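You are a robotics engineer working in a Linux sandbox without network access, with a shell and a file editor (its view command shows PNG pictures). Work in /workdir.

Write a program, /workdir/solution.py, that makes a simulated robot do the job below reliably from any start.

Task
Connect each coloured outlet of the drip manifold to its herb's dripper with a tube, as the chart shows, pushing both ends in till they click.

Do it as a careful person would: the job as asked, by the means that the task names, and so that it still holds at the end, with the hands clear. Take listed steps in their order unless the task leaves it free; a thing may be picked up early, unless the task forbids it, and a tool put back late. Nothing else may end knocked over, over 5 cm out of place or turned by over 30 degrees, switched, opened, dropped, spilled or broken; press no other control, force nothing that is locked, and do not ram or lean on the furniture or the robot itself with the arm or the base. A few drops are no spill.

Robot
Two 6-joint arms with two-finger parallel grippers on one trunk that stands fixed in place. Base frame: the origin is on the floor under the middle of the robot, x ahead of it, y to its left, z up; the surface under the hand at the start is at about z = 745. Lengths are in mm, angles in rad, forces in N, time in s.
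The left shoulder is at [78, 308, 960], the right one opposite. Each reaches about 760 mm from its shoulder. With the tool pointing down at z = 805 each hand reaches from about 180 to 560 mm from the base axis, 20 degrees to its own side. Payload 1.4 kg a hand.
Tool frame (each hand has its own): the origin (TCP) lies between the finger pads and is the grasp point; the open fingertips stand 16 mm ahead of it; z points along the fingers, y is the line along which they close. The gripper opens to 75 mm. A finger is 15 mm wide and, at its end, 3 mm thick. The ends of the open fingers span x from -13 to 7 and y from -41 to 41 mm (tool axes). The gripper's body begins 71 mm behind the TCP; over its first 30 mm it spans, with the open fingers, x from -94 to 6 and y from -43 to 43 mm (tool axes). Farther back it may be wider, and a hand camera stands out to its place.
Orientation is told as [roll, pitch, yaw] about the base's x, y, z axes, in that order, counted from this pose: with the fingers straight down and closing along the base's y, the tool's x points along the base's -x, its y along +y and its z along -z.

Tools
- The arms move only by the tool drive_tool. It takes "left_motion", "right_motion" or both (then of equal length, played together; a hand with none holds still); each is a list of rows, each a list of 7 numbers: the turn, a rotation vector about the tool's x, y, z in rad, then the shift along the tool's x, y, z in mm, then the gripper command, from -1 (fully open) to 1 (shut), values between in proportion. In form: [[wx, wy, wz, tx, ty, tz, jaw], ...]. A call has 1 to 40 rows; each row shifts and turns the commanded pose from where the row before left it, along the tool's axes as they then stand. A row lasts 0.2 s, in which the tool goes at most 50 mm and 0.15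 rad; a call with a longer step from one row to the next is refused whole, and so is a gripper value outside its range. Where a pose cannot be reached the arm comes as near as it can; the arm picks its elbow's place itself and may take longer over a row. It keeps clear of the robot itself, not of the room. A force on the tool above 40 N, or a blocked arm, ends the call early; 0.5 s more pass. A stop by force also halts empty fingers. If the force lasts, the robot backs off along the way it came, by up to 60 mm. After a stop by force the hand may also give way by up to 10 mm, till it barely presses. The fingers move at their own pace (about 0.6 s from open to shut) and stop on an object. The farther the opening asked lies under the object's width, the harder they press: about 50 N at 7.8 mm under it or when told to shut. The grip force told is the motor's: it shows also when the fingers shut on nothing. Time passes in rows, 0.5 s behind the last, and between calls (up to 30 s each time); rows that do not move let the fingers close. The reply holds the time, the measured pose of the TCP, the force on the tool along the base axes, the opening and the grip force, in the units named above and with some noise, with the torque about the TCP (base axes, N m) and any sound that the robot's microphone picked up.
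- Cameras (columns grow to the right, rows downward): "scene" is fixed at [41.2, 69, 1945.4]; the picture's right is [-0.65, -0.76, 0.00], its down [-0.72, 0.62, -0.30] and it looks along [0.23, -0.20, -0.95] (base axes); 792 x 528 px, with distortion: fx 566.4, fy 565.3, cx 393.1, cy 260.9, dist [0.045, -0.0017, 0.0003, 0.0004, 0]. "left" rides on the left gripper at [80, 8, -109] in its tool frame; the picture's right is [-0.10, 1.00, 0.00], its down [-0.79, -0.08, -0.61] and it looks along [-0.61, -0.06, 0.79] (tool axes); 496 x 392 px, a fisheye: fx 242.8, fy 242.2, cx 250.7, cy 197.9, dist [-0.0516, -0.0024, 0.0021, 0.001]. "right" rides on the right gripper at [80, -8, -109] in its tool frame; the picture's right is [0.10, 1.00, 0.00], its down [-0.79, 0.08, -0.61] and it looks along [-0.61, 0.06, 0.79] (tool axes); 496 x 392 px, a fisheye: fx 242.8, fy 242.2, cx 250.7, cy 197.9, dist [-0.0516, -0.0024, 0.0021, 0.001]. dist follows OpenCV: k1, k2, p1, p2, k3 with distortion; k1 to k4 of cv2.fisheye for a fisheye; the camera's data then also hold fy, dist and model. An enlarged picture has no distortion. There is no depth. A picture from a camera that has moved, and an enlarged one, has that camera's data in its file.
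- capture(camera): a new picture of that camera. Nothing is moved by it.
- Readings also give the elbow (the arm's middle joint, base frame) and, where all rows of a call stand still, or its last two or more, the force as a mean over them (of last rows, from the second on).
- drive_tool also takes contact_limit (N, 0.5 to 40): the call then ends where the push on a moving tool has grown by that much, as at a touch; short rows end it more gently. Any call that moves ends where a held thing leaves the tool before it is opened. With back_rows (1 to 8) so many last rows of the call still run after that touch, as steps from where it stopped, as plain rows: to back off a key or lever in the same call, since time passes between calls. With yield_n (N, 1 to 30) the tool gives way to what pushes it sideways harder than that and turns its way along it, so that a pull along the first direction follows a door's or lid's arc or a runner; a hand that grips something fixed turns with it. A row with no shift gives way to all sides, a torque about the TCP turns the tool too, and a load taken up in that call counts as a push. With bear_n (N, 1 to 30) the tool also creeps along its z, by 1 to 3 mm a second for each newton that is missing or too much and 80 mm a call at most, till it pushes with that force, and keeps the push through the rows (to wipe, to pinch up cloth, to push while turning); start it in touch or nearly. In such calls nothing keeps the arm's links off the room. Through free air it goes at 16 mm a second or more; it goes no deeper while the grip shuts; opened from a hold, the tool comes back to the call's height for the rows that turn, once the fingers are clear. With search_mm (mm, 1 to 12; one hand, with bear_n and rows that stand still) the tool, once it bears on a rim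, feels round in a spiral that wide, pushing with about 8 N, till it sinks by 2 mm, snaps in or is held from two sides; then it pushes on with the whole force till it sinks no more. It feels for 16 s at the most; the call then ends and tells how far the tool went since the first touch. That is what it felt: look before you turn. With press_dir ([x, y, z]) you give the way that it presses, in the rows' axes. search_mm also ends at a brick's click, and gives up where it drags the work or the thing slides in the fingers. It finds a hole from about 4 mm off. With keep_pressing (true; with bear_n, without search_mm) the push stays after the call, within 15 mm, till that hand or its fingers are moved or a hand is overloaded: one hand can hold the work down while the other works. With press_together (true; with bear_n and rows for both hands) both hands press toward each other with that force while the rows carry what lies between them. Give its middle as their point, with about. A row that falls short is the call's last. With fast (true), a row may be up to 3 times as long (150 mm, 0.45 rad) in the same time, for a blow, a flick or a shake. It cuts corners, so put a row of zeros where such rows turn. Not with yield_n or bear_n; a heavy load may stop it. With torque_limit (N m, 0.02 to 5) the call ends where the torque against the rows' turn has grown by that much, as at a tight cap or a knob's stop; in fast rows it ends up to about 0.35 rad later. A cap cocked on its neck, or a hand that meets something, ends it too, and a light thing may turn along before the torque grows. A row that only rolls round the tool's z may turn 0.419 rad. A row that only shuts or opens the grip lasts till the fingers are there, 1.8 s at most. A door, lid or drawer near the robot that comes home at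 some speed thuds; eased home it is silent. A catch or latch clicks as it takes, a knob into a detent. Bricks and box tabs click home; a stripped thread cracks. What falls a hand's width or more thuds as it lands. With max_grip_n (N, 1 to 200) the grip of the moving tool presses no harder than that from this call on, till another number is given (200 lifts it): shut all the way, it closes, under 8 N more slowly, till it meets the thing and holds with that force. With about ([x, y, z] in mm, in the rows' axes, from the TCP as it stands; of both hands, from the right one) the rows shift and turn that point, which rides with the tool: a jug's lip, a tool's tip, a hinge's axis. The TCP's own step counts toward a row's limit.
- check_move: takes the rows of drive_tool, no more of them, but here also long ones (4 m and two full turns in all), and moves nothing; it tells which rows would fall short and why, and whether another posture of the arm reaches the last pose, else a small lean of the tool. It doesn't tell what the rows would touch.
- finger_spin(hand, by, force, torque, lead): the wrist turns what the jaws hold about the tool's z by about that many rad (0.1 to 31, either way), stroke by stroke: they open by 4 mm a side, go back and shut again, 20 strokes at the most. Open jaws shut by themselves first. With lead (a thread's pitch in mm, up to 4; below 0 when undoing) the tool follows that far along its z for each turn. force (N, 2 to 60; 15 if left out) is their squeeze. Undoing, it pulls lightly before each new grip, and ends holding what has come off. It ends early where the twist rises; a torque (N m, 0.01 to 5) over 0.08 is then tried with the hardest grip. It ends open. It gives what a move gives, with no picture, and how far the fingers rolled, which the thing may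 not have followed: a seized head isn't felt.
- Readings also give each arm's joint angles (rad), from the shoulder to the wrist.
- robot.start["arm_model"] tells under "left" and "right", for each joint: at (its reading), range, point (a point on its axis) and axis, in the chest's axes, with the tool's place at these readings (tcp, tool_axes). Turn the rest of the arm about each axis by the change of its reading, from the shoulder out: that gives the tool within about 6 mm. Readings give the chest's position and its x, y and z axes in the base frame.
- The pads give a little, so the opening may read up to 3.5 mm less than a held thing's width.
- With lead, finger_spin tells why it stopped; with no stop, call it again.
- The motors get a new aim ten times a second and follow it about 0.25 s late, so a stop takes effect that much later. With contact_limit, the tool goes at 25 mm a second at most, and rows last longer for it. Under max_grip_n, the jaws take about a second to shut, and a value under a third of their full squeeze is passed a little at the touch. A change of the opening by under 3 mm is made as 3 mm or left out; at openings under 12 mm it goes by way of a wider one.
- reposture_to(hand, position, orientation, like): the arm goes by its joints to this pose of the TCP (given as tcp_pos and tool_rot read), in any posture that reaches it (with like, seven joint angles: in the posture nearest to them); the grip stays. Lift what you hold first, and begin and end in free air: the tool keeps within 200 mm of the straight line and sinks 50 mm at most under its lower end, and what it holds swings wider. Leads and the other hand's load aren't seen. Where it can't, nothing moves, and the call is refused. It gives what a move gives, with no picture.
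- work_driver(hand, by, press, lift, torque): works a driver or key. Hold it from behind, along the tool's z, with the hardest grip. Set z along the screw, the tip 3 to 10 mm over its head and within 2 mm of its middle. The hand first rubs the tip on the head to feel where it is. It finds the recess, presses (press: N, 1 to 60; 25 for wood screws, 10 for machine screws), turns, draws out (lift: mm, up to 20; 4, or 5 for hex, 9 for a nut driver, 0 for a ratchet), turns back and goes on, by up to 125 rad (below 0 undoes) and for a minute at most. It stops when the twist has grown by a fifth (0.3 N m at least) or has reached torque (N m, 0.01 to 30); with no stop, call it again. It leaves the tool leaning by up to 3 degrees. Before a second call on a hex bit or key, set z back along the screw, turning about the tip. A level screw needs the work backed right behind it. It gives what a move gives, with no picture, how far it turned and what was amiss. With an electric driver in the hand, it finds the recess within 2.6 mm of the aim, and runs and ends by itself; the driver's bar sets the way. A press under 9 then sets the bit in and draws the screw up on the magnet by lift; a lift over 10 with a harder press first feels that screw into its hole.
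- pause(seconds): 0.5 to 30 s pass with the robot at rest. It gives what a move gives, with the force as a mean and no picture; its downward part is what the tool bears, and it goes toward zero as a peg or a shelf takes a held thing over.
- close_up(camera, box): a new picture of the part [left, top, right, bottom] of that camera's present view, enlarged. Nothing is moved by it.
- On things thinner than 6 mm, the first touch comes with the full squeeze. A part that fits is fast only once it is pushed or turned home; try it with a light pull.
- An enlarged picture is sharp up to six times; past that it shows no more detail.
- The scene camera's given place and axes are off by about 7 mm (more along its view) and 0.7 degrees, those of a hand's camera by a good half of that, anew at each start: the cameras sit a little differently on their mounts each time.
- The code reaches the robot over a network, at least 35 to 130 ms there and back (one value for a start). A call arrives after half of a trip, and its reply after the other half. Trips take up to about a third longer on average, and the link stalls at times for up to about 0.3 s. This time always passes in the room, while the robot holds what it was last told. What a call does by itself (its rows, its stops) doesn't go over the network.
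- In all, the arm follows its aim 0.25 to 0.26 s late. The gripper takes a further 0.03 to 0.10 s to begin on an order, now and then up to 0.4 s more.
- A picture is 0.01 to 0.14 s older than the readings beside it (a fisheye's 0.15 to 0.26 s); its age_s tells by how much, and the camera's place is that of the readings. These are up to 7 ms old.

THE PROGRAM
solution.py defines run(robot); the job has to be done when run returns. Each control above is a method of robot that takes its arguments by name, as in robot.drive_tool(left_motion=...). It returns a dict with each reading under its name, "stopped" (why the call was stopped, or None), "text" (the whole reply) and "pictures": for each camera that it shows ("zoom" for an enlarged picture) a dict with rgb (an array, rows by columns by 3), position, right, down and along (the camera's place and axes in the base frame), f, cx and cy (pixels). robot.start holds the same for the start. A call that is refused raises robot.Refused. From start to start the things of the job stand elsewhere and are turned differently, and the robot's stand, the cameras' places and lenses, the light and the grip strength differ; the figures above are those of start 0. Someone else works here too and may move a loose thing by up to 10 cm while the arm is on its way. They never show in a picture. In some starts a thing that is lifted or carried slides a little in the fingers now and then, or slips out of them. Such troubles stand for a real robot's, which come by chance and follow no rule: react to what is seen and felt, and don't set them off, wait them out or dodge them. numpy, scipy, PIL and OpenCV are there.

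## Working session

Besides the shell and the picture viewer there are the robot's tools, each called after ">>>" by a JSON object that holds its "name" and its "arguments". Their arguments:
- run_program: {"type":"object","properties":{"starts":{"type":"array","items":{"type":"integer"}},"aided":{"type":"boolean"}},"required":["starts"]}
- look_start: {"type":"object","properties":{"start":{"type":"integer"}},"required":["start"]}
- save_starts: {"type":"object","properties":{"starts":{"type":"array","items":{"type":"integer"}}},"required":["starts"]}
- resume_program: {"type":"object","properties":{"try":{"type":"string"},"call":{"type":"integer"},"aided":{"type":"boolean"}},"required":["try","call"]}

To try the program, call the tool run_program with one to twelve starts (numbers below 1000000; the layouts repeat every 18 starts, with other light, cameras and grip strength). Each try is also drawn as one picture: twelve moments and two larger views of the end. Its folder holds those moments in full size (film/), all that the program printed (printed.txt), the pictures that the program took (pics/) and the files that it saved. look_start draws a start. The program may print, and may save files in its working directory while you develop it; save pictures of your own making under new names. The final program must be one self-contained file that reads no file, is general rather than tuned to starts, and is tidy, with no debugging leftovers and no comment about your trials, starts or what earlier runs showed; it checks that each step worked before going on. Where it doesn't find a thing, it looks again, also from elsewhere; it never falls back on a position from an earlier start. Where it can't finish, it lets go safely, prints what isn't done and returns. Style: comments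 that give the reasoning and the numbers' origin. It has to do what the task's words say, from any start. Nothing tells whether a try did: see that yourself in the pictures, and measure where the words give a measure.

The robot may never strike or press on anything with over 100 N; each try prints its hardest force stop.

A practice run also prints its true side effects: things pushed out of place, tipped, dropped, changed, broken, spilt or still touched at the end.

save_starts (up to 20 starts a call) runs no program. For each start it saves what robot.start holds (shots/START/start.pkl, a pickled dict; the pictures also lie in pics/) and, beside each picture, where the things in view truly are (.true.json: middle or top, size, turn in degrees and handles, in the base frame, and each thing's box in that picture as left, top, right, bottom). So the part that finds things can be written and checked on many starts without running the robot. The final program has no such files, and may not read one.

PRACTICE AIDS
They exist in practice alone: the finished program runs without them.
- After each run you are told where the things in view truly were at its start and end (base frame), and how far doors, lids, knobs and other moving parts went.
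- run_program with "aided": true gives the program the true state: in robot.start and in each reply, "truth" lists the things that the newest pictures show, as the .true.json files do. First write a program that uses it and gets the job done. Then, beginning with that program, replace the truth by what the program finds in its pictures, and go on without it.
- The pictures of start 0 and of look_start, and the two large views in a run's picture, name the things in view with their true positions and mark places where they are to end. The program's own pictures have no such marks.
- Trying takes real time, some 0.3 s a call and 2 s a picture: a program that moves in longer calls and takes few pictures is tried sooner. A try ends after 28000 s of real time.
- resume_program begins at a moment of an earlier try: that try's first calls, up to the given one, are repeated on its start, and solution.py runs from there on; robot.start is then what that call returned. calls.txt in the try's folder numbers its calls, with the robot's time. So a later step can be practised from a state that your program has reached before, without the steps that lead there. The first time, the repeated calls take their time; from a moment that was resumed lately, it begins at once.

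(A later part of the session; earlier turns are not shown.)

```bash
cd /workdir; cat src/h_plan.py
```

```text
# ---------------------------------------------------------------- choosing grasps and yaws

GRASP_SLANT = 68 * DEG      # with less, the palm meets the table or the tube's arch
PUSH_SLANT = 20 * DEG       # the push then points nearly at the wrist, and the camera stays high
MOST_PUSH = 36.             # covers the 25 N that the tightest fit takes, with joint friction; the arm stops at 40 N
HELD_WIDTH = 13.
ENTRY_DEPTH = 4.            # so far a spigot slides into its hole before the seal holds it back
# A tube that is plugged in at one end arches over and comes down about this far away, its free connector leaning
# so far from the vertical (outlet, dripper).
SPAN, LANDING_TILT = (245., 225.), (52 * DEG, 40 * DEG)


def grasp_pose(connector, roll, twist, slant, opening):
    """The tool pose that takes the connector with this slant.

    The hand may be rolled about the connector's axis, and twisted about its own: closing turns the connector into line.
    """
    R = rot(connector.z * roll) @ tool_axes(azimuth_of(-connector.z), slant - tilt_of(connector)) @ rot(UP * twist)
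    pose = Pose(connector([0, 0, -OVERHANG]) - R @ PINCH, R)
    lowest = pose(hand_shape(opening)[0])[:, 2].min()
    return Pose(pose.t + UP * max(0., TABLE - lowest), R)


def cheapest_grasp(room, arm, connector, options):
    """Of options (cost, grasp), the one of the least cost with the room's added; a grasp is as grasp_pose takes it."""
    best = (np.inf, None)
    for cost, grasp in sorted(options):
        if cost >= best[0]:
            break
        pose = grasp_pose(connector, *grasp)
        lifted_by = pose(PINCH)[2] - connector([0, 0, -OVERHANG])[2]
        cost += tightness(-lifted_by, -8, -3.5) * 3
        if cost < best[0]:      # the base plate must not hide the connector from the camera
            cost += tightness(body_distance(np.linspace(pose(arm.mount.t), connector(TIP), 16)).min(), -2, 12)
        if cost < best[0]:
            cost += room.cost(arm, pose, grasp[3])
        if cost < best[0]:
            cost += 0.3 * room.posture_cost(arm, arm.joints_for(raised(pose, 45)))
        if cost < best[0]:
            best = cost, grasp
    return best


def awkwardness(tilt, roll, twist, opening):
    """A roll lifts one finger off a connector that lies flat; a twisted hand needs a wider opening."""
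    return (roll * np.sin(tilt) ** 3 / (22 * DEG)) ** 2 + (roll / (80 * DEG)) ** 2 + (twist / (20 * DEG)) ** 2 \
        + (0.3 + abs(twist) / (15 * DEG)) * (opening < 30)


def best_grasp(room, arm, connector, coarse=False):
    """The least cost at which this arm can take the connector for plugging, and the grasp for that."""
    tilt = tilt_of(connector)
    rolls = np.arange(-60, 61, 30 if coarse else 15) * DEG
    twists = [0.] if coarse else np.array([0, -14, 14, -28, 28]) * DEG
    slants = [s for s in np.arange(28, 93, 8) * DEG if -30 * DEG < s - tilt < 40 * DEG]
    options = [(awkwardness(tilt, roll, twist, opening) + ((slant - GRASP_SLANT) / (25 * DEG)) ** 2,
                (roll, twist, slant, opening))
               for roll, twist, slant, opening in itertools.product(rolls, twists, slants, (34., 23.))]
    best = cheapest_grasp(room, arm, connector, [option for option in options if option[0] < 4])
    return best if best[0] < 4.5 else (np.inf, None)


def any_grasp(room, arm, connector):
    """Like best_grasp, but just for moving the connector to a better place: at any slant and either way round."""
    tilt = tilt_of(connector)
    options = [(awkwardness(tilt, roll, twist, opening) + (lean / (40 * DEG)) ** 2 + back / 6,
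                (roll, twist + back, tilt + lean, opening))
               for roll, twist, back, lean, opening in itertools.product(
                   np.arange(-45, 46, 15) * DEG, np.array([0, -20, 20, -35, 35]) * DEG, (0, np.pi),
                   np.arange(-48, 49, 12) * DEG, (34., 23.))]
    return cheapest_grasp(room, arm, connector, [option for option in options if option[0] < 7])


def flat_at(point, azimuth):
    """A connector lying on the table with its tube toward the azimuth."""
    return placed([point[0], point[1], TABLE + BODY_RADIUS], -heading(azimuth))


def best_bed(room, arm, arms, held, others):
    """Where to put down a loose tube so that it can be taken well: the tool pose to let go in, and the tube's azimuth."""
    rig, best = room.calibration.rig(), (np.inf, None, None)
    for x, y, side, azimuth in itertools.product((-60, -10), (320, 370, 420), (-1, 1), np.arange(-90, 91, 15) * DEG):
        bed = flat_at(rig([x, side * y, 0]), azimuth)
        tube = rig.inverse()(bed(np.outer(np.arange(0, -301, -30), UP)))
        cost = (azimuth / (60 * DEG)) ** 2 + norm(bed.t - arm.pose.t) / 400 + sum(norm(c.t - bed.t) < 45 for c in others) \
            + tightness(rig_distance(tube, room.filled).min(), -30, 20) + max(0., np.abs(tube[:, 1]).max() - 480) / 50
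        for lean in np.array([-10, 10, 30]) * DEG:
            R = tool_axes(azimuth + np.pi * (slant_of(held) < 0), lean)
            lowest = min((R @ held(TIP))[2], (R @ held(TAIL))[2], (R @ held.t)[2] - BODY_RADIUS, (R @ PINCH)[2] - 10)
            pose = Pose([*(bed.t - R @ held.t)[:2], TABLE + 4 - lowest], R)
            total = cost + (room.cost(arm, pose, 30.) if cost < best[0] else 0)
            if total < best[0]:
                total += min(best_grasp(room, other, bed, coarse=True)[0] for other in arms)
            if total < best[0]:
                best = total, pose, azimuth
    return best[1:]


def plug_pose(top, yaw, held, height=-SPIGOT_LENGTH):
    """The tool pose that holds the connector upright with its tip this high over a socket's top."""
    R = tool_axes(yaw, slant_of(held))
    R = turn_onto(R @ held.z, -UP) @ R
    return Pose(top + UP * height - R @ held(TIP), R)


def push_cost(room, arm, socket, yaw, slant):
    """The cost of pushing a connector home at this yaw and slant."""
    held = held_as(slant)
    pose = plug_pose(room.calibration.rig()(SOCKETS[socket]), yaw, held)
    cost = room.cost(arm, pose, 26., socket)
    if cost < np.inf:
        q = arm.joints_for(pose)
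        cost += 0.5 * room.posture_cost(arm, q + arm.bracing(q, -UP * MOST_PUSH, held(TIP)))
    return cost


def best_lean(room, arm, socket, yaw, slant, wanted):
    """The least cost of pivoting a connector at the socket from one slant to the wanted one, and the hand's lean.

    The spigot should start at most 40 degrees off the vertical, or it may jam against the socket's side.
    """
    top, best = room.calibration.rig()(SOCKETS[socket]), (np.inf, None)
    liked = float(np.clip(slant - 40 * DEG, min(wanted + 8 * DEG, PUSH_SLANT), 45 * DEG))
    for change in np.array([0, 6, -6, 12, -12, 18]) * DEG:
        cost, R = (change / (12 * DEG)) ** 2, tool_axes(yaw, liked + change)
        for ahead, height in ((34, 22), (8, 30)):      # where the pads are as the swing begins and ends
            if cost < best[0]:
                pose = Pose(top + ahead * heading(yaw) + height * UP - R @ PINCH, R)
                cost += 0.3 * room.cost(arm, pose, HELD_WIDTH, socket)
        if cost < best[0]:
            best = cost, liked + change
    return best


def tube_needed(room, first, socket, yaw):
    """How much tube it takes from the plug at first to a hand that begins to pivot at the socket.

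    The tube leaves the fingers about 70 mm from the socket on the palm's side, and bends with a radius of about 18 mm.
    """
    back = room.calibration.rig().R @ (SOCKETS[first] - SOCKETS[socket])
    ahead, aside = back @ heading(yaw) - 70, abs(back @ heading(yaw + np.pi / 2)) - 18
    return 30 + np.hypot(np.hypot(ahead, aside), back[2]) + 18 * np.arctan2(max(aside, 0), ahead)


def best_plugging(room, arm, socket, slant, yaws):
    """The least cost of plugging a connector held at this slant, with the yaw and the slant to do it at.

    yaws lists the yaws to choose from, each behind its own cost.
    """
    best = (np.inf, None, None)
    options = [(cost + (change / (16 * DEG)) ** 2, yaw, PUSH_SLANT + change)
               for cost, yaw in yaws for change in np.array([0, 12, -12, -19, -25]) * DEG]
    for cost, yaw, pushed_at in sorted(options):
        if cost >= best[0]:
            break
        cost += push_cost(room, arm, socket, yaw, pushed_at)
        for off in (8 * DEG, -7 * DEG):      # pivoting often ends some degrees off
            if cost < best[0]:
                cost += 0.2 * min(push_cost(room, arm, socket, yaw, pushed_at + off), 3.)
        if cost < best[0]:
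            cost += best_lean(room, arm, socket, yaw, slant, pushed_at)[0]
        if cost < best[0]:
            best = cost, yaw, pushed_at
    return best


def starting_yaws(azimuth):
    """The tube leaves the hand on the palm's side, so the yaw should lie near the azimuth in which it is laid."""
    return [((turn / (25 * DEG)) ** 2, azimuth + turn) for turn in np.arange(-40, 41, 10) * DEG]


def finishing_yaws(room, first, socket):
    """With the palm turned from the first socket, the tube has to go round the hand; from 265 mm on it is taut."""
    back = azimuth_of(room.calibration.rig().R @ (SOCKETS[first] - SOCKETS[socket]))
    return [(0.3 * (turn / (80 * DEG)) ** 2 + 2 * tightness(-tube_needed(room, first, socket, back + turn), -262, -205),
             back + turn) for turn in np.arange(-150, 151, 10) * DEG]


def landing(room, socket, azimuth):
    """How the free connector comes to rest when the tube is laid from this socket toward the azimuth."""
    tilt = LANDING_TILT[socket >= COUNT]
    axis = np.sin(tilt) * heading(azimuth) - np.cos(tilt) * UP
    face = room.calibration.rig()(SOCKETS[socket]) + SPAN[socket >= COUNT] * heading(azimuth)
    return placed([face[0], face[1], TABLE + resting_height(axis)], axis)


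def is_clear(room, connector, by=0.):
    points = room.calibration.rig().inverse()(connector([TIP, TAIL / 2, TAIL * 1.4]))
    return rig_distance(points, room.filled).min() > by


def lands_freely(room, connector):
    """On bare table between the planter's back and the table's edge, which lies 110 mm or more before the manifold."""
    return -95 < room.calibration.rig().inverse()(connector(TIP))[0] < 228 and is_clear(room, connector, 12)


def best_finishing(room, arm, first, second):
    """best_plugging for the second end of a tube that is plugged in at first."""
    return best_plugging(room, arm, second, GRASP_SLANT, finishing_yaws(room, first, second))


def laying_cost(room, first, azimuth, others):
    """The hand comes in along the tube's line. That has to lead away from the arches, or the hand drags one along.

    Nor should the free end come down beside one of the other connectors.
    """
    line = SOCKETS[first] + np.outer(np.arange(0, 250, 30), room.calibration.rig().R.T @ heading(azimuth))
    clear = chord_distance(line, room.joined)
    apart = min((norm(middle_of(c) - middle_of(landing(room, first, azimuth))) for c in others), default=np.inf)
    return (max(min(clear[0], 75) + 15 - clear[1:].min(), 0) / 15) ** 2 + 0.5 * tightness(apart, 0, 50)


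def best_laying(room, arms, pair, failed=(), others=()):
    """For each arm that may start the tube: the least cost, the socket to fill first and where to lay the tube.

    failed lists the sockets and azimuths that have been tried in vain.
    """
    best = {arm: (np.inf, None, None) for arm in arms}
    for first, second in (pair, pair[::-1]):
        finish = {arm: best_finishing(room, arm, first, second)[0] for arm in arms}
        azimuths = np.arange(-180, 180, 5) * DEG
        retake = np.full(len(azimuths), 9.)
        for i, azimuth in enumerate(azimuths):
            free_end = landing(room, first, azimuth)
            if lands_freely(room, free_end):
                for arm in [arm for arm in arms if finish[arm] < np.inf]:
                    cost = best_grasp(room, arm, free_end, coarse=True)[0] + finish[arm]
                    retake[i] = min(retake[i], cost + laying_cost(room, first, azimuth, others))
        # The tube comes down some degrees off where it is aimed, so the neighbouring azimuths count too.
        shares = (0.04, 0.12, 0.21, 0.26, 0.21, 0.12, 0.04)      # a spread of 7 degrees
        likely = sum(share * np.roll(retake, k - 3) for k, share in enumerate(shares))
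        for socket, azimuth in failed:
            likely += (socket == first) * (0.7 + 1.5 * (np.abs(wrap(azimuths - azimuth)) < 12 * DEG))
        for i, arm in itertools.product(sorted(np.flatnonzero(retake < 9), key=likely.__getitem__), arms):
            if likely[i] < best[arm][0]:
                cost = likely[i] + best_plugging(room, arm, first, GRASP_SLANT, starting_yaws(azimuths[i]))[0]
                if cost < best[arm][0]:
                    best[arm] = cost, first, azimuths[i]
    return best
```

```bash
cd /workdir; cat src/i_steps.py
```

```text
# ---------------------------------------------------------------- the steps of the job

CLEAR_HEIGHT = TABLE + 250      # over the arches of plugged tubes
HANGING = 250.                  # so far a tube that is held by one end hangs down from the hand


class Steps:
    """Travelling, looking, taking and plugging."""

    def __init__(self, robot):
        self.robot, self.arms = robot, [Arm(robot, hand) for hand in HANDS]
        self.room, self.working, self.taken_from, self.held = None, None, None, None

    @property
    def rig(self):
        return self.room.calibration.rig()

    # ------------------------------------------------------------ travelling

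    def above(self, arm, pose, height):
        """The pose lifted to about this height. As far as the arm needs it, the fingers tip outward, and failing that
        the pose stays lower or comes nearer."""
        q, out = arm.joints_for(pose), unit((pose(WRIST) - arm.kin.base) * [1, 1, 0])
        least = 0.06 if q is None else np.clip(arm.kin.margin(q) - 0.01, 0.02, 0.06)
        options = itertools.product(np.arange(0, 73, 6) * DEG, range(0, 181, 30), (0, 30, 60, 100, -30))
        for tip, lower, nearer in sorted(options, key=lambda o: o[0] / (65 * DEG) + o[1] / 30 + abs(o[2]) / 28):
            high = Pose([*(pose.t - nearer * out)[:2], max(height - lower, pose.t[2])], rot(cross(out, UP) * tip) @ pose.R)
            if arm.margin(high) > least and self.room.posture_cost(arm, arm.joints_for(high)) < 1.5:
                return high
        return pose

    def travel(self, arm, goal, height=CLEAR_HEIGHT):
        """Up, over and down to the goal. The other arm is parked first."""
        if self.working not in (None, arm):
            self.park(self.working)
        self.working = arm
        near = norm((goal.t - arm.pose.t)[:2]) < 60 and norm(rotvec(goal.R.T @ arm.pose.R)) < 0.8
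        arm.move(*([] if near else [self.above(arm, arm.pose, height), self.above(arm, goal, height)]), goal)

    def park(self, arm):
        arm.move(self.above(arm, arm.pose, CLEAR_HEIGHT), Pose(*arm.kin.pose(PARKED)))
        self.working = None

    def viewpoint(self, arm, target, distance, yaw):
        """A pose near this yaw from which the camera sees the target beside the fingers, or None."""
        best = (np.inf, None)
        for turn, lean in itertools.product(np.arange(-100, 101, 20) * DEG, np.arange(-20, 41, 10) * DEG):
            cost = (turn / (60 * DEG)) ** 2 + ((lean + 10 * DEG) / (35 * DEG)) ** 2
            if cost < best[0]:
                R = tool_axes(yaw + turn, lean)
                pose = Pose(target - R @ (arm.mount.t + distance * unit([-0.2, 0, 1])), R)
                best = min(best, (cost + self.room.cost(arm, pose, 50.), pose), key=lambda option: option[0])
        return best[1]

    # ------------------------------------------------------------ taking a connector

    def connectors_in(self, arm, view, wanted):
        """The connectors in this picture that are not plugged in; wanted tests a rough position beforehand."""
        plugs, fits = [placed(self.rig(SOCKETS[i]), -UP) for i in self.room.filled], []
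        for spot in teal_spots(view):
            at_spot = lambda c: norm(view.project(middle_of(c)) - spot) < 7 * view.pixels_per_mm(c.t)
            if any(map(at_spot, plugs + distinct(view, fits))):
                continue
            connector, merit = connector_on_table(view, spot)
            if wanted(connector.t) and merit > 0.15:
                zoom = arm.look_closely(middle_of(connector), 45)
                new = [(c, merit) for c, merit in fits_in(zoom, arm.hides()) if merit > 0.45 and zoom.shows(c([TIP, TAIL])).all()]
                fits += [(lowered(view, c) if is_clear(self.room, c) else c, merit) for c, merit in new]
                note('zoom', zoom, conns=distinct(zoom, new))  #dbg
        return distinct(view, fits, plugs)

    def see_resting(self, arm, connector):
        """A close look at a connector that should still be about where it was."""
        view = arm.look_closely(connector([TIP, TAIL]), 22)
        change = lambda c: norm(c.t - connector.t) / 100 + angle_between(c.z, connector.z) / 3
        found, merit = max(fits_in(view, arm.hides(), [connector]), key=lambda fit: fit[1] - change(fit[0]))
        note('rest', view, conn=found, tool=arm.pose, w=arm.width); print(f'  rest q {merit:.2f} tilt {tilt_of(found) / DEG:.0f} az {azimuth_of(found.z) / DEG:.0f}', self.rig.inverse()(found([0, 0, -10])), self.robot.near(found.t))  #dbg
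        if merit < 0.3 or norm(found.t - connector.t) > 35:
            raise Trouble('the connector is not where it was seen')
        return found

    def see_held(self, arm, guesses, top=None):
        """The connector in the hand, in tool axes, and the picture that shows it, with a socket's top if given."""
        points = (arm.pose @ guesses[0])([TIP, TAIL])
        view = arm.look_closely(points if top is None else np.vstack([points, top, top - UP * 14]), 9)
        # A socket's hole looks just like the tip, so the tip counts only while it is seen well beside that.
        with_tip = top is None or angle_between(points[0] - view.position, top - view.position) > 3.5 * DEG
        held, quality = refine_held(view, arm.pose, guesses, arm.hides(), with_tip)
        if quality < 0.6:
            guesses = guesses + search_held(view, arm.pose, arm.hides())
            held, quality = refine_held(view, arm.pose, guesses, arm.hides(), with_tip)
        c = arm.pose @ held; print(f'  held slant {slant_of(held) / DEG:.1f} lat {held.z[1] / DEG:.1f} face', held.t, f'over {overhang_of(held):.1f} q {quality:.2f} tilt {tilt_of(c) / DEG:.1f} w {arm.width}', self.robot.near(c.t))  #dbg
        if top is None or quality < 0.3: note('held', view, conn=c, tool=arm.pose, w=arm.width)  #dbg
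        if arm.width < 9 or (quality < 0.25 and top is None):
            raise Trouble('the connector is not in the hand')
        self.held = held if quality > 0.3 else guesses[0]      # at a socket, another tube may cover it
        return self.held, view

    def reach_for(self, arm, connector, grasp):
        """Brings the open fingers down around a connector. The hand may nudge the tube on the way, so it looks again."""
        for lift in (14, 6, 6):
            pose = grasp_pose(connector, *grasp)
            arm.settle(raised(pose, lift), 1.5)
            arm.move(raised(pose, -1), speed=8, free=False)
            connector = self.see_resting(arm, connector)
            miss = grasp_pose(connector, *grasp)(PINCH) - arm.pose(PINCH)
            print(f'  miss {miss @ connector.z:.1f}', miss @ pose.R, arm.force)  #dbg
            if abs(miss @ connector.z) < 2.5 and norm(miss) < 4.5:
                break
        if norm(miss) > 7:
            raise Trouble('the hand does not get down to the connector')
        return connector

    def take(self, arm, connector, choose=best_grasp):
        """Picks up a connector that was seen a moment ago."""
        grasp, avoided = None, list(self.room.blocked)
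        for height in (60., 22.):
            self.room.blocked = list(avoided)
            grasp = choose(self.room, arm, connector)[1] or grasp
            if grasp is None:
                raise Trouble('the connector cannot be reached')
            print('  grasp', np.array(grasp[:3]) / DEG, grasp[3])  #dbg
            pose = grasp_pose(connector, *grasp)
            self.room.blocked.append(pose)      # should anything fail from here on, another grasp is tried next
            arm.jaw = jaw_for(grasp[3])
            self.travel(arm, self.above(arm, pose, connector.t[2] + height))
            connector = self.see_resting(arm, connector)
        connector = self.reach_for(arm, connector, grasp)
        self.taken_from = connector, grasp[0]
        seen = arm.pose.inverse() @ connector
        self.held = held_as(slant_of(seen), overhang_of(seen))
        arm.grip(JAW_SHUT, max_grip_n=200)
        if arm.width > HELD_WIDTH + 2:
            arm.grip(jaw_for(grasp[3]))
            raise Trouble('the fingers hold more than the connector')
        arm.move(self.above(arm, arm.pose, arm.pose.t[2] + 35), speed=15)
        self.see_held(arm, [self.held] + [held_as(slant_of(seen) + d * DEG, overhang_of(seen)) for d in (10, -10)])
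        self.room.blocked = avoided

    def lower_toward(self, arm, goal, azimuth, reach):
        """Carries a loose tube to the goal so that it trails from there toward the azimuth.

        The hanging end is set down up to reach mm away, a bit too far, and drawn in: that leaves the tube straight.
        """
        R = goal.R @ rot(EY * max(0., lean_of(goal.R) - 20 * DEG))
        slant = slant_of(self.held)      # at a small slant the palm turns the tube aside
        leaving = -held_as(np.copysign(max(abs(slant), 55 * DEG), slant)).z
        for out in np.arange(reach, 180, -20):
            spot = far = Pose([*(goal.t + out * heading(azimuth))[:2], TABLE], R)
            for _ in range(3):
                hanging_out = np.interp(abs(slant) / DEG, [30, 75], [100, 150]) * unit(far.R @ leaving * [1, 1, 0])
                far = self.above(arm, Pose(spot.t - hanging_out, R), TABLE + HANGING + 20)
            if self.rig.inverse()(spot.t)[0] > -70 and norm((far.t + hanging_out - spot.t)[:2]) < 10:
                break
        way = self.rig.inverse()(np.linspace(arm.pose.t, far.t, 12))
        height = TABLE + HANGING + (230 if chord_distance(way, self.room.joined).min() < 110 else 90)
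        say(f'  lower out {out:.0f} height {height - TABLE:.0f} far', self.rig.inverse()(far.t))  #dbg
        arm.move(self.above(arm, arm.pose, height), self.above(arm, far, height), speed=30)
        arm.move(far, speed=15)
        self.robot.pause(seconds=1.)      # the tube stops swinging
        halfway = Pose(goal.t + 0.4 * (far.t - goal.t) * [1, 1, 0], R)
        arm.move(self.above(arm, halfway, goal.t[2] + 65), raised(goal, 15), goal, speed=20)

    def put_down(self, arm, others):
        """Lays the loose tube that the hand holds on a free part of the table."""
        pose, azimuth = best_bed(self.room, arm, self.arms, self.held, others)
        if pose is None:
            raise Trouble('there is no place to put the tube')
        self.lower_toward(arm, pose, azimuth, 340)
        self.let_go(arm)

    def let_go(self, arm):
        arm.grip(jaw_for(26))
        arm.move(self.above(arm, arm.pose, arm.pose.t[2] + 60), speed=15)

    # ------------------------------------------------------------ plugging

    def see_both(self, arm, socket, top, guesses):
        """The held connector and the socket's top from one picture, so that the camera's errors cancel."""
        held, view = self.see_held(arm, guesses, top)
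        guess, best = Pose(self.rig.t + top - self.rig(SOCKETS[socket]), self.rig.R), (0.35, top)
        for doubt in (1.5, 4.):
            reaches = np.array([1.7 * doubt, doubt, 1.2, 0.8, 0.5]) * view.pixels_per_mm(top)
            rig, quality, _ = fit_edges([view], rig_outline([socket], arm.hides()), guess, top,
                                        spread([doubt, doubt, doubt / 2], 0.2), reaches)
            best = max(best, (quality, rig(SOCKETS[socket])), key=lambda fit: fit[0])
            if quality > 0.65:
                break
        quality, top = best; note('both', view, conn=arm.pose @ held, rig=Pose(self.rig.t + top - self.rig(SOCKETS[socket]), self.rig.R), tool=arm.pose, w=arm.width); print(f'     socket q {quality:.2f}', top - self.rig(SOCKETS[socket]), 'tip', tool_axes(azimuth_of(-arm.pose.R[:, 0])).T @ ((arm.pose @ held)(TIP) - top) * [-1, 1, -1])  #dbg
        return held, best[1]

    def pivot(self, arm, socket, top, yaw, lean, slant, held, depth):
        """Turns the connector between the pads to this slant.

        With a light grip, the spigot's tip is held against the socket's side, depth mm under its top, while the hand
        swings over it. Also tells whether the tip met the socket.
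        """
        way = np.sign(slant_of(held) - slant)
        ahead, R, lever = way * heading(yaw), tool_axes(yaw, lean), overhang_of(held) + SPIGOT_LENGTH
        rest = top + ahead * (SOCKET_SIZES[socket][0] + 1.5) - UP * depth
        at_tilt = lambda tilt: Pose(rest + lever * (np.sin(tilt) * ahead + np.cos(tilt) * UP) - R @ PINCH, R)
        first, last = way * (slant_of(held) - lean), max(way * (slant - lean) - 6 * DEG, -18 * DEG)      # it springs back
        start = Pose(rest + 4 * ahead - R @ held(TIP), R)
        arm.settle(raised(start, 12), 2., speed=15)
        arm.move(start, speed=8)
        arm.grip(JAW_SHUT, max_grip_n=3)
        push = 3.
        for share in (0.5, 1., 1., 1.):
            pose = at_tilt(first + share * (last - first))
            arm.move(pose, speed=6, force=-push * ahead, at=PINCH)
            short = (arm.pose(PINCH) - pose(PINCH)) @ ahead
            print(f'  pivot push {push:.1f} short {short:.1f} dz {(arm.pose(PINCH) - pose(PINCH))[2]:.1f} give {arm.give(ahead, PINCH):.1f}', arm.force, self.robot.grip)  #dbg
            met = short > -0.6 * push * arm.give(ahead, PINCH)      # else the push was spent on free air
            if not met or (share == 1 and short < 2):
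                break
            push = float(np.clip(push + short / arm.give(ahead, PINCH), 0, 9))
        reached = lean + way * np.arcsin(np.clip((arm.pose(PINCH) - rest) @ ahead / lever, -1, 1))
        arm.grip(JAW_SHUT, max_grip_n=200)
        arm.move(Pose(arm.pose.t + 3 * ahead, R), Pose(arm.pose.t + 3 * ahead + 14 * UP, R), speed=10, free=False)
        guesses = [held_as(reached + way * d * DEG, overhang_of(held)) for d in (6, 0, 20)]
        return *self.see_both(arm, socket, top, guesses + [held] if met else [held] + guesses), met

    def straighten(self, arm, socket, top, yaw, slant, held):
        """Pivots till the connector is held near enough to the planned slant."""
        depth = 5.5
        for _ in range(4):
            excess = slant_of(held) - slant
            worse = push_cost(self.room, arm, socket, yaw, slant_of(held)) - push_cost(self.room, arm, socket, yaw, slant)
            lean = best_lean(self.room, arm, socket, yaw, slant_of(held), slant)[1] if excess > 0 else slant + 3 * DEG
            if lean is None or (excess < 15 * DEG and worse < 1) or (abs(excess) < 5 * DEG and worse < np.inf):
                break
            held, top, met = self.pivot(arm, socket, top, yaw, lean, slant, held, depth)
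            depth = 5.5 if met else depth + 2.
        if push_cost(self.room, arm, socket, yaw, slant_of(held)) == np.inf:
            raise Trouble('the connector cannot be set upright here')
        return held, top

    def sight_tip(self, arm, socket, top, held):
        """Like see_both, and also the line of sight. Along that a picture tells little, so the distances stay."""
        seen, seen_top = self.see_both(arm, socket, top, [held])
        ray = unit(top - self.room.calibration.camera(arm, arm.q).t)
        own_ray = arm.pose.R.T @ ray
        self.held = Pose(seen.t - own_ray * ((seen(TAIL / 3) - held(TAIL / 3)) @ own_ray), seen.R)
        return self.held, seen_top - ray * ((seen_top - top) @ ray), ray

    def enter(self, arm, socket, top, yaw, held):
        """Sets the spigot into the hole with a light push; where it meets the rim instead, it aims anew."""
        arm.move(plug_pose(top, yaw, held, 7.), speed=15)
        held, top = self.see_both(arm, socket, top, [held])
        for _ in range(5):
            arm.settle(plug_pose(top, yaw, held, 3.), 1.2, speed=10)
            arm.move(plug_pose(top, yaw, held, -3.), speed=4, force=-UP * 6., at=held(TIP))
            for stirred in (False, True):
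                held, top, ray = self.sight_tip(arm, socket, top, held)
                tip = (arm.pose @ held)(TIP)
                miss, aside = tip - (top - ENTRY_DEPTH * UP), unit(cross(UP, ray))
                print(f'  entry side {miss @ aside:.1f} up {miss @ cross(ray, aside):.1f} along {miss @ ray:.1f} theta {angle_between(ray, -UP) / DEG:.0f}', self.robot.near(tip))  #dbg
                # A tip on the rim short of the hole looks like one in it, but stirring would have moved it.
                if abs(miss @ aside) < 0.8 and abs(miss @ cross(ray, aside)) < 1.3 and (stirred or miss @ ray > -3):
                    return held, top + ray * (miss @ ray)
                touching = top + ray * (tip - top)[2] / ray[2]      # the top, given that the tip rests on it
                if stirred or norm(touching - tip) > 8:
                    break
                # Friction holds the tip on the hole's edge unless the push leans toward the hole.
                leans = azimuth_of(touching - tip) + np.array([0, 60, 120, 180, 240, 300, 0]) * DEG
                arm.stir(plug_pose(touching, yaw, held, -2.), [2.5 * heading(a) - 4 * UP for a in leans] + [-7 * UP], held(TIP))
            on_top = norm(touching - tip) < 8 and norm(touching - top) < 8
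            top = touching if on_top else top
            arm.move(raised(arm.pose, 5 if on_top else 15), speed=10, free=False)
        raise Trouble('the spigot does not find the hole')

    def press(self, arm, yaw, held, clicks):
        """Pushes straight down, harder step by step, till one more click has been heard."""
        for force in (15., 22., 29., MOST_PUSH):
            if arm.clicks == clicks:
                arm.move(plug_pose((arm.pose @ held)(TIP), yaw, held, 0.), speed=10, force=-UP * force, at=held(TIP))
                print('  press', force, arm.force, self.robot.near(arm.pose.t))  #dbg
        return arm.clicks > clicks

    def plug(self, arm, socket, yaw, slant):
        """From a little above the socket to the click, and then the hand lets go and backs off."""
        view = arm.look()
        rig = arm.sight_rig(view) or self.rig
        note('rig', view, rig=rig)  #dbg
        held, top = self.see_both(arm, socket, rig(SOCKETS[socket]), [self.held])
        for _ in range(3):
            held, top = self.straighten(arm, socket, top, yaw, slant, held)
            if not 10 < overhang_of(held) < 24:      # the fingertips would meet the socket, or hold only the taper
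                raise Trouble('the connector has slid in the fingers')
            clicks = arm.clicks
            held, top = self.enter(arm, socket, top, yaw, held)
            entered = arm.pose
            clicked = self.press(arm, yaw, held, clicks)
            eased = Pose([*entered.t[:2], max(arm.pose.t[2], plug_pose(top, yaw, held).t[2])], entered.R)
            arm.move(eased, speed=12, force=-UP * 1., at=held(TIP))
            if clicked:
                self.see_both(arm, socket, top, [held]); say(f'  plugged {socket} n={self.robot.n}')  #dbg
                self.room.filled.add(socket)
                return self.let_go(arm)
            arm.move(raised(arm.pose, 16), speed=8, free=False)
            held, top = self.see_both(arm, socket, top, [held])
        raise Trouble('the connector does not click')

    def over_socket(self, arm, socket, yaws):
        """The yaw and slant to plug at, and the pose in which the hand waits beside the socket's top."""
        _, yaw, slant = best_plugging(self.room, arm, socket, slant_of(self.held), yaws)
        if yaw is None:
            raise Trouble('the socket cannot be reached')
        R = tool_axes(yaw, best_lean(self.room, arm, socket, yaw, slant_of(self.held), slant)[1])
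        return yaw, slant, Pose(self.rig(SOCKETS[socket]) + 18 * heading(yaw) + 14 * UP - R @ self.held(TIP), R)

    def lay(self, arm, socket, azimuth):
        """Carries a loose tube to the socket and lets its hanging end down toward the azimuth."""
        yaw, slant, goal = self.over_socket(arm, socket, starting_yaws(azimuth))
        say(f'  lay az {azimuth / DEG:.0f} yaw {yaw / DEG:.0f} slant {slant / DEG:.0f}')  #dbg
        self.lower_toward(arm, goal, azimuth, 300)
        self.robot.film()  #dbg
        return yaw, slant

    def swing(self, arm, first, goal):
        """Carries the free end of a tube that is plugged in at first to the goal, over the arches.

        The higher the hand goes, the nearer it has to stay to the plug, or the tube would pull on that.
        """
        anchor = self.rig(SOCKETS[first] + UP * BODY_LENGTH)

        def aloft(pose, within, height):
            out = (pose.t - anchor) * [1, 1, 0]
            nearer = Pose(pose.t - unit(out) * max(0., norm(out) - within), pose.R)
            return self.above(arm, nearer if arm.margin(nearer) > 0.02 else pose, anchor[2] + height)

        way = self.rig.inverse()(np.linspace(arm.pose.t, goal.t, 12))
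        within, height = (115, 170) if chord_distance(way, self.room.joined).min() < 30 else (150, 120)
        arm.move(aloft(arm.pose, within, height), aloft(goal, within, height), aloft(goal, 185, 85), goal, speed=25)

    def bring(self, arm, first, socket):
        """Carries the free end of a plugged tube over to its other socket.

        An arch may have sagged over that socket, so the hand comes in from the far side and sweeps it back.
        """
        yaw, slant, goal = self.over_socket(arm, socket, finishing_yaws(self.room, first, socket))
        spare = max(255 - tube_needed(self.room, first, socket, yaw), 0)

        def cost(pose):
            clear = chord_distance(self.rig.inverse()(pose.t), self.room.joined)[0]
            return self.room.cost(arm, pose, HELD_WIDTH) + max(110 - clear, 0) / 25 + norm(pose.t - goal.t) / 150

        sides = [Pose(goal.t + min(45, spare) * heading(a) + 10 * UP, goal.R) for a in np.arange(0, 360, 45) * DEG]
        side = min([goal] + sides, key=cost)
        say(f'  bring yaw {wrap(yaw) / DEG:.0f} slant {slant / DEG:.0f} need {tube_needed(self.room, first, socket, yaw):.0f}', side.t - goal.t)  #dbg
        self.swing(arm, first, side)
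        arm.move(goal, speed=15)
        self.robot.film()  #dbg
        return yaw, slant

    def put_back(self, arm, first):
        """Lays the free end of a plugged tube down where it was taken, tilted as it was, so that it stays there."""
        connector, roll = self.taken_from
        slants = [slant_of(self.held) + more * DEG for more in range(0, 90, 10)]
        poses = [raised(grasp_pose(connector, roll, 0., slant, HELD_WIDTH), 5 + 0.2 * (slant - slants[0]) / DEG) for slant in slants]
        self.swing(arm, first, next((pose for pose in poses if self.room.cost(arm, pose, 26.) < 4), raised(poses[-1], 20)))

    def unplug(self, arm, socket, toward):
        """Pulls the connector out of this socket, from which its tube leads toward an azimuth. Returns how it is held."""
        self.room.filled.discard(socket)
        _, yaw, slant = best_plugging(self.room, arm, socket, PUSH_SLANT, starting_yaws(toward))
        self.room.filled.add(socket)
        if yaw is None:
            raise Trouble('the socket cannot be reached')
        held, connector = held_as(slant), placed(self.rig(SOCKETS[socket]), -UP)
        arm.jaw = jaw_for(40)
        for height in (45, 15, 0):
            pose = plug_pose(connector.t, yaw, held)
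            self.travel(arm, raised(pose, height))
            connector = self.see_resting(arm, connector)
        arm.settle(plug_pose(connector.t, yaw, held), 1.5, speed=8)
        arm.grip(JAW_SHUT, max_grip_n=200)
        self.taken_from, self.held = None, held
        self.room.filled.discard(socket)
        pose = arm.pose
        for force in (10., 18., 26., 34.):
            arm.move(raised(pose, 4), speed=10, force=UP * force, at=held(TIP))
            if arm.pose.t[2] > pose.t[2] + 0.3 * force + 8:
                break
        arm.move(raised(pose, 35), speed=15, free=False)
        return self.see_held(arm, [held])[0]
```

```bash
cd /workdir; cat src/k_job.py src/z_dbg.py exp_job.py; cat lg.sh
```

```text
# ---------------------------------------------------------------- the job

class Job(Steps):
    """Finds the rig, reads the chart and connects one tube after the other."""

    def __init__(self, robot):
        super().__init__(robot)
        self.loose, self.plans, self.laid, self.failed = [], {}, {}, []

    # ------------------------------------------------------------ getting to know the table

    def survey(self):
        """Finds the rig from above, then lets each hand see it in several postures to calibrate its arm."""
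        for arm in self.arms:
            arm.drive(arm.path_through([PARKED], 45))
        scene = View(self.robot.capture(camera='scene')['pictures']['scene'])
        rig, clarity = search_rig(scene)
        print('rig', rig.t, clarity); self.robot.box = scene.box_around(rig([50, 0, 80]), 400)  #dbg
        self.room = Room(Calibration(rig))
        for arm in self.arms:
            arm.calibration = self.room.calibration
        for arm, side in zip(self.arms, (1, -1)):
            for y, x, z, yaw, lean in ((110, 60, 205, 0, 5), (170, 20, 130, -100, 10), (-60, 70, 175, 50, 30),
                                       (150, 0, 120, 0, -25), (100, 20, 140, 80, 20)):
                poses = (Pose(self.rig([x, side * (y + out), z]), tool_axes(side * yaw * DEG, lean * DEG))
                         for out in np.arange(0, 400, 25))
                pose = next((pose for pose in poses if self.room.cost(arm, pose, 75.) < 0.5), None)
                if pose:
                    self.travel(arm, pose, TABLE + 200)
                    view = arm.look()
                    r = arm.sight_rig(view)
                    note('survey', view, rig=r)  #dbg
            poses = (Pose(self.rig([50, side * (130 + out), 230]), tool_axes(0., 30 * DEG)) for out in np.arange(0, 400, 25))  #dbg
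            self.travel(arm, next(pose for pose in poses if self.room.cost(arm, pose, 75.) < 0.5)); view = arm.look(); r = arm.sight_rig(view) or self.rig; note('read', view, rig=r)  #dbg
            note('chart', arm.look_closely(r([370, 0, 150]), 300), rig=r)  #dbg
            for y in (148, 0, -148): note('labels', arm.look_closely(r([[76, y - 74, 54], [76, y + 74, 54]]), 45), rig=r)  #dbg
            self.look_for_loose([(-10, side * 335, 0)])

    def look_at(self, target, yaw, distance=260., arm=None):
        """A picture of this place, with the calibration refreshed by it, and the arm that took it."""
        likeliest = self.arms[int(target[1] < 0)] if arm is None else arm
        for arm in sorted(self.arms, key=lambda other: other is not likeliest):
            pose = self.viewpoint(arm, target, distance, yaw)
            if pose:
                arm.jaw = JAW_OPEN
                self.travel(arm, pose)
                view = arm.look()
                r = arm.sight_rig(view)
                note('zone', view, rig=r)  #dbg
                return arm, view
        raise Trouble('there is no pose to look from')

    def look_for_loose(self, places):
        """Adds the loose tubes' connectors that are seen from these places (x, y in the rig's frame, yaw in degrees)."""
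        within_reach = lambda point: any(norm((point - arm.kin.base)[:2]) < 520 for arm in self.arms)
        for x, y, yaw in places:
            target = self.rig([x, y, 0])
            own = self.arms[int(y < 0)] if abs(y) > 300 else None
            arm, view = self.look_at(target, yaw * DEG, arm=own)
            for connector in self.connectors_in(arm, view, lambda p: within_reach(p) and norm(p - target) < 230):
                if all(norm(middle_of(connector) - middle_of(other)) > 13 for other in self.loose):
                    self.loose.append(connector)
        print('loose', [(*self.rig.inverse()(c.t).round().astype(int).tolist(), round(azimuth_of(-c.z) / DEG)) for c in self.loose])  #dbg

    # ------------------------------------------------------------ the first end

    def plan(self, pairs):
        """How each arm would lay each tube, given those before it."""
        room = Room(self.room.calibration)
        room.filled, room.joined = set(self.room.filled), list(self.room.joined)
        for pair in pairs:
            self.plans[pair] = best_laying(room, self.arms, pair, self.failed, self.loose)
            room.filled |= set(pair)
            room.joined.append(pair)

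    def choose_tube(self, pairs):
        """The arm and the loose connector for the first of these pairs, so that the later ones get theirs too.

        Also tells whether that connector has to be moved to a better place first.
        """
        direct = np.array([[best_grasp(self.room, arm, c)[0] for c in self.loose] for arm in self.arms])
        taking = np.minimum(direct, 8.)
        laying = np.array([[self.plans[pair][arm][0] for pair in pairs] for arm in self.arms])
        apart = np.array([[norm(self.rig(SOCKETS[pair[0]]) - c.t) for c in self.loose] for pair in pairs])
        costs = np.minimum(laying[:, :, None] + taking[:, None, :] + apart / 300, 50.)
        chosen = dict(zip(*linear_sum_assignment(costs.min(0) - 50. * (np.arange(len(pairs)) == 0)[:, None])))
        if 0 not in chosen or costs[:, 0, chosen[0]].min() >= 50:
            raise Trouble('no loose tube is within reach')
        which = costs[:, 0, chosen[0]].argmin()
        return self.arms[which], self.loose.pop(chosen[0]), direct[which, chosen[0]] == np.inf

    def move_tube(self, connector):
        """Takes a connector that lies badly in any way, and puts its tube down in a better place."""
        arm = min(self.arms, key=lambda arm: any_grasp(self.room, arm, connector)[0])
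        say('MOVE', arm.hand, self.robot.n)  #dbg
        self.take(arm, connector, any_grasp)
        self.put_down(arm, self.loose)

    def start_tube(self, pairs):
        """Plugs a loose tube in at one socket of the first pair."""
        for _ in range(3):
            arm, connector, lies_badly = self.choose_tube(pairs)
            if not lies_badly:
                break
            self.move_tube(connector)
            self.loose = []
            self.look_for_loose(BESIDE)
        _, first, azimuth = self.plans[pairs[0]][arm]
        say('TUBE', pairs[0], arm.hand, first, round(azimuth / DEG), self.robot.n, self.robot.t)  #dbg
        self.take(arm, connector)
        self.lay_and_plug(arm, first, azimuth)

    def lay_and_plug(self, arm, first, azimuth):
        self.laid[first] = azimuth
        self.plug_somehow(arm, first, lambda: self.lay(arm, first, azimuth))

    def plug_somehow(self, arm, socket, approach):
        """Approaches and plugs. While the connector still sits well in the hand, a failure is met with another yaw."""
        for tries_left in (2, 1, 0):
            yaw, slant = approach()
            try:
                return self.plug(arm, socket, yaw, slant)
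            except Trouble as trouble:
                say('  AGAIN', trouble, self.robot.n); self.robot.film()  #dbg
                if not tries_left or arm.jaw != JAW_SHUT or socket in self.room.filled:
                    raise
            self.room.blocked.append(plug_pose(self.rig(SOCKETS[socket]), yaw, held_as(slant)))
            arm.grip(JAW_SHUT, max_grip_n=200)
            arm.move(self.above(arm, arm.pose, arm.pose.t[2] + 40), speed=10, free=False)
            if not 11 < overhang_of(self.see_held(arm, [self.held])[0]) < 23:
                raise Trouble('the connector has slid in the fingers')

    # ------------------------------------------------------------ the second end

    def find_free_end(self, first, arm):
        """The other connector of the tube that is plugged in at first. The tube leads from its tail to the socket."""
        anchor = self.rig(SOCKETS[first])

        def is_new(c):
            """Within the tube's length of the plug, and none of the loose tubes' connectors."""
            return norm(c([0, 0, -60]) - anchor) < 240 and np.abs(self.rig.inverse()(c.t)[1]) < 250 + 200 * (c.z[2] < -0.2) \
                and not lay_there_before(c)

        def lay_there_before(c):
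            return any(norm(middle_of(c) - middle_of(other)) < 14 and c.z @ other.z > 0.8 for other in self.loose)

        def unlike(c):
            out = (middle_of(c) - anchor) * [1, 1, 0]
            askew = norm(cross(unit(out), c.z * [1, 1, 0])) + 2 * max(0., -unit(out) @ c.z)
            return max(0., norm(out) - 270) / 25 + max(0., 170 - norm(out)) / 120 + 1.5 * askew + 0.3 * (c.z[2] > -0.2) \
                + 2 * lay_there_before(c)

        seen = []
        for turn, reach in ((0, 1), (0, 0.5), (60, 0.9), (-60, 0.9), (120, 0.9), (-120, 0.9), (180, 0.9)):
            azimuth = self.laid[first] + turn * DEG
            target = anchor + reach * SPAN[first >= COUNT] * heading(azimuth)
            try:
                arm, view = self.look_at(np.array([*target[:2], TABLE]), azimuth + np.pi, arm=arm)
            except Trouble:
                continue
            seen += self.connectors_in(arm, view, lambda point: norm((point - anchor)[:2]) < 350)
            print('  candidates', [(round(float(unlike(c)), 1), *self.rig.inverse()(c.t).round().astype(int).tolist()) for c in seen])  #dbg
            if min(map(unlike, seen), default=1) < 1:
                return min(seen, key=unlike)
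        return min(filter(is_new, seen), key=unlike, default=None)

    def finish_tube(self, first, second, lay_anew):
        """Takes the free end of the tube that is plugged in at first, and plugs it in at second."""
        finishing = {arm: best_finishing(self.room, arm, first, second)[0] for arm in self.arms}
        cost = lambda arm, c: best_grasp(self.room, arm, c)[0] + finishing[arm]
        expected = landing(self.room, first, self.laid[first])
        connector = self.find_free_end(first, min(self.arms, key=lambda arm: cost(arm, expected)))
        if connector:
            arm = min(self.arms, key=lambda arm: cost(arm, connector))
            d = connector.t - self.rig(SOCKETS[first]); say(' E2', arm.hand, self.robot.n, 'landed', round(norm(d[:2])), round(azimuth_of(d) / DEG), round(tilt_of(connector) / DEG), round(azimuth_of(connector.z) / DEG), 'cost', cost(arm, connector))  #dbg
        if connector is None or lay_anew or cost(arm, connector) == np.inf:
            toward = azimuth_of(connector.t - self.rig(SOCKETS[first])) if connector else self.laid[first]
            return self.lay_again(first, second, toward)
        self.take(arm, connector)
        self.plug_somehow(arm, second, lambda: self.bring(arm, first, second))
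        self.robot.film()  #dbg

    def lay_again(self, first, second, toward):
        """Where the free end cannot be had, the tube is pulled out again and laid another way."""
        self.failed.append((first, self.laid[first]))
        room = Room(self.room.calibration)
        room.filled, room.joined = self.room.filled - {first}, self.room.joined
        plans = best_laying(room, self.arms, (first, second), self.failed)
        arm = min(self.arms, key=lambda arm: plans[arm][0] + best_plugging(room, arm, first, PUSH_SLANT, starting_yaws(toward))[0])
        if plans[arm][0] == np.inf:
            raise Trouble('the tube cannot be laid in another way')
        say('RELAY', arm.hand, plans[arm], self.robot.n)  #dbg
        self.unplug(arm, first, toward)
        self.lay_and_plug(arm, *plans[arm][1:])

    # ------------------------------------------------------------ all of it

    def recover(self, pair):
        """After a step that failed: whatever the hand still holds is put down, and the hand goes up.

        A loose tube is let go on the table only: dropped, it might end on the floor.
        """
        arm, plugged = self.working, self.room.filled & set(pair)
        for _ in range(4 if arm else 0):
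            try:
                if arm.jaw == JAW_SHUT and arm.width > 3 and len(plugged) < 2:
                    arm.grip(JAW_SHUT, max_grip_n=200)
                    arm.move(self.above(arm, arm.pose, arm.pose.t[2] + 30), speed=10, free=False)
                    if not plugged:
                        return self.put_down(arm, self.loose)
                    if self.taken_from:
                        self.put_back(arm, *plugged)
                return self.let_go(arm)
            except Trouble as trouble:
                say('  recover:', trouble)  #dbg
                self.taken_from = None

    def connect(self, pairs):
        """Connects the first of these pairs; tells whether that worked."""
        pair, setbacks = pairs[0], 0
        for _ in range(12):
            plugged = self.room.filled & set(pair)
            try:
                if len(plugged) == 2:
                    self.room.joined.append(pair)
                    return True
                if plugged:
                    self.finish_tube(*plugged, *(set(pair) - plugged), lay_anew=setbacks >= 3)
                else:
                    if setbacks or not self.loose:
                        self.loose = []
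                        self.look_for_loose(BESIDE)
                        if setbacks > 1 or len(self.loose) < len(pairs):
                            self.look_for_loose(ELSEWHERE)
                        self.plan(pairs[:1])
                    self.start_tube(pairs)
                setbacks = 0
            except Trouble as trouble:
                say('TROUBLE', trouble, self.robot.n); self.robot.film(); self.robot.trouble()  #dbg
                setbacks += 1
                self.recover(pair)
        return False

    def connect_all(self, pairs):
        pairs = sorted(pairs, key=lambda pair: abs(SOCKETS[pair[1], 1]) + 0.1 * abs(SOCKETS[pair[0], 1]))
        self.plan(pairs)
        while pairs:
            if not self.connect(pairs): return  #dbg
            pairs.pop(0)


BESIDE = [(-10, 335, 0), (-10, -335, 0)]
ELSEWHERE = [(20, -110, 0), (20, 110, 0), (150, 400, 0), (150, -400, 0)]

import pickle, time as _time
np.set_printoptions(precision=1, suppress=True, linewidth=200)
LOG = []; NOTES = []; TEXT = []
import builtins
def print(*a): TEXT.append(' '.join(map(str, a)))
def say(*a):
    print(*a)
    if any(k in str(a[0]) for k in ('TROUBLE','AGAIN','RELAY','MOVE','recover','END','POP','READ')): builtins.print(*a)
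class Enough(Exception): pass
class Spy:
    def __init__(s, robot, pics=False):
        s._r = robot; s.start = robot.start; s.Refused = robot.Refused; s._pics = pics; s.truth = []; s.n = 0; s.t = 0; s.box = None; s.grip = None; s.troubles = 0
        LOG.append(('start', {}, dict(robot.start)))
    def __getattr__(s, name):
        def f(**k):
            r = getattr(s._r, name)(**k); s.n += 1; s.t = r.get('time', s.t)
            if 'truth' in r: s.truth = r['truth']
            if 'left_gripper_force' in r: s.grip = (r['left_gripper_force'], r['right_gripper_force'])
            LOG.append((name, k, {a: b for a, b in r.items() if s._pics or a != 'pictures'}))
            odd = [f'{a}={b}' for a, b in r.items() if (a == 'stopped' and b) or not (a.startswith(('left_', 'right_', 'chest')) or a in ('stopped', 'text', 'pictures', 'time', 'truth') or 'allow a turn' in a)]
            odd = [o for o in odd if not o.startswith(('taken', 'stopped in row', 'stops so far')) and 'times; it has' not in o]
            if odd and name != 'check_move': print('     #', s.n, str(odd)[:260])
            return r
        return f
    def film(s):
        if s.box: note('scene', View(s.close_up(camera='scene', box=s.box)['pictures']['zoom']))
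    def trouble(s):
        s.troubles += 1
        if s.troubles > MAX_TROUBLES: raise Enough()
    def near(s, p):
        c = [t for t in s.truth if 'conn' in t['name']]
        if not c: return None
        t = min(c, key=lambda t: norm(np.array(t['centre']) - p)); return t['centre'], t.get('yaw'), t.get('tilt')
def note(tag, view, **k):
    d = dict(view.__dict__); d.pop('soft'); d['rgb'] = cv2.imencode('.png', view.rgb)[1]
    NOTES.append((tag, len(LOG) - 1, d, {a: ((b.t, b.R) if isinstance(b, Pose) else [(c.t, c.R) for c in b] if a == 'conns' else b) for a, b in k.items()}))
def save_log():
    open('dbg.txt', 'w').write('\n'.join(TEXT))
    pickle.dump(LOG, open('log.pkl', 'wb')); pickle.dump(NOTES, open('notes.pkl', 'wb'))
MAX_TROUBLES=6
M=[1,0,4,2,3,6,5]
def run(robot):
    robot=Spy(robot); J=None
    try:
        J=Job(robot); J.survey()
        J.connect_all([(o,7+d) for o,d in enumerate(M)])
        J.park(J.working); robot.film()
    except Enough: pass
    finally: say('END', J.room and len(J.room.filled), 'cpu', round(_time.process_time())); save_log()
# sh lg.sh run_start from to : compact log
cut -c1-${4:-170} runs/$1/dbg.txt | grep -v "^ *# [0-9]* \[.stops so far" | sed -n "$2,$3p" | grep -v "socket q 0.[6-9]\|socket q 1" | sed 's/\.0,/,/g; s/\.0\]/]/g; s/np.float64//g; s/; the commanded pose is.*//; s/  */ /g; s/left hand out of reach, approached as far as the arm can/OOR/; s/right hand out of reach, approached as far as the arm can/OOR/'
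```

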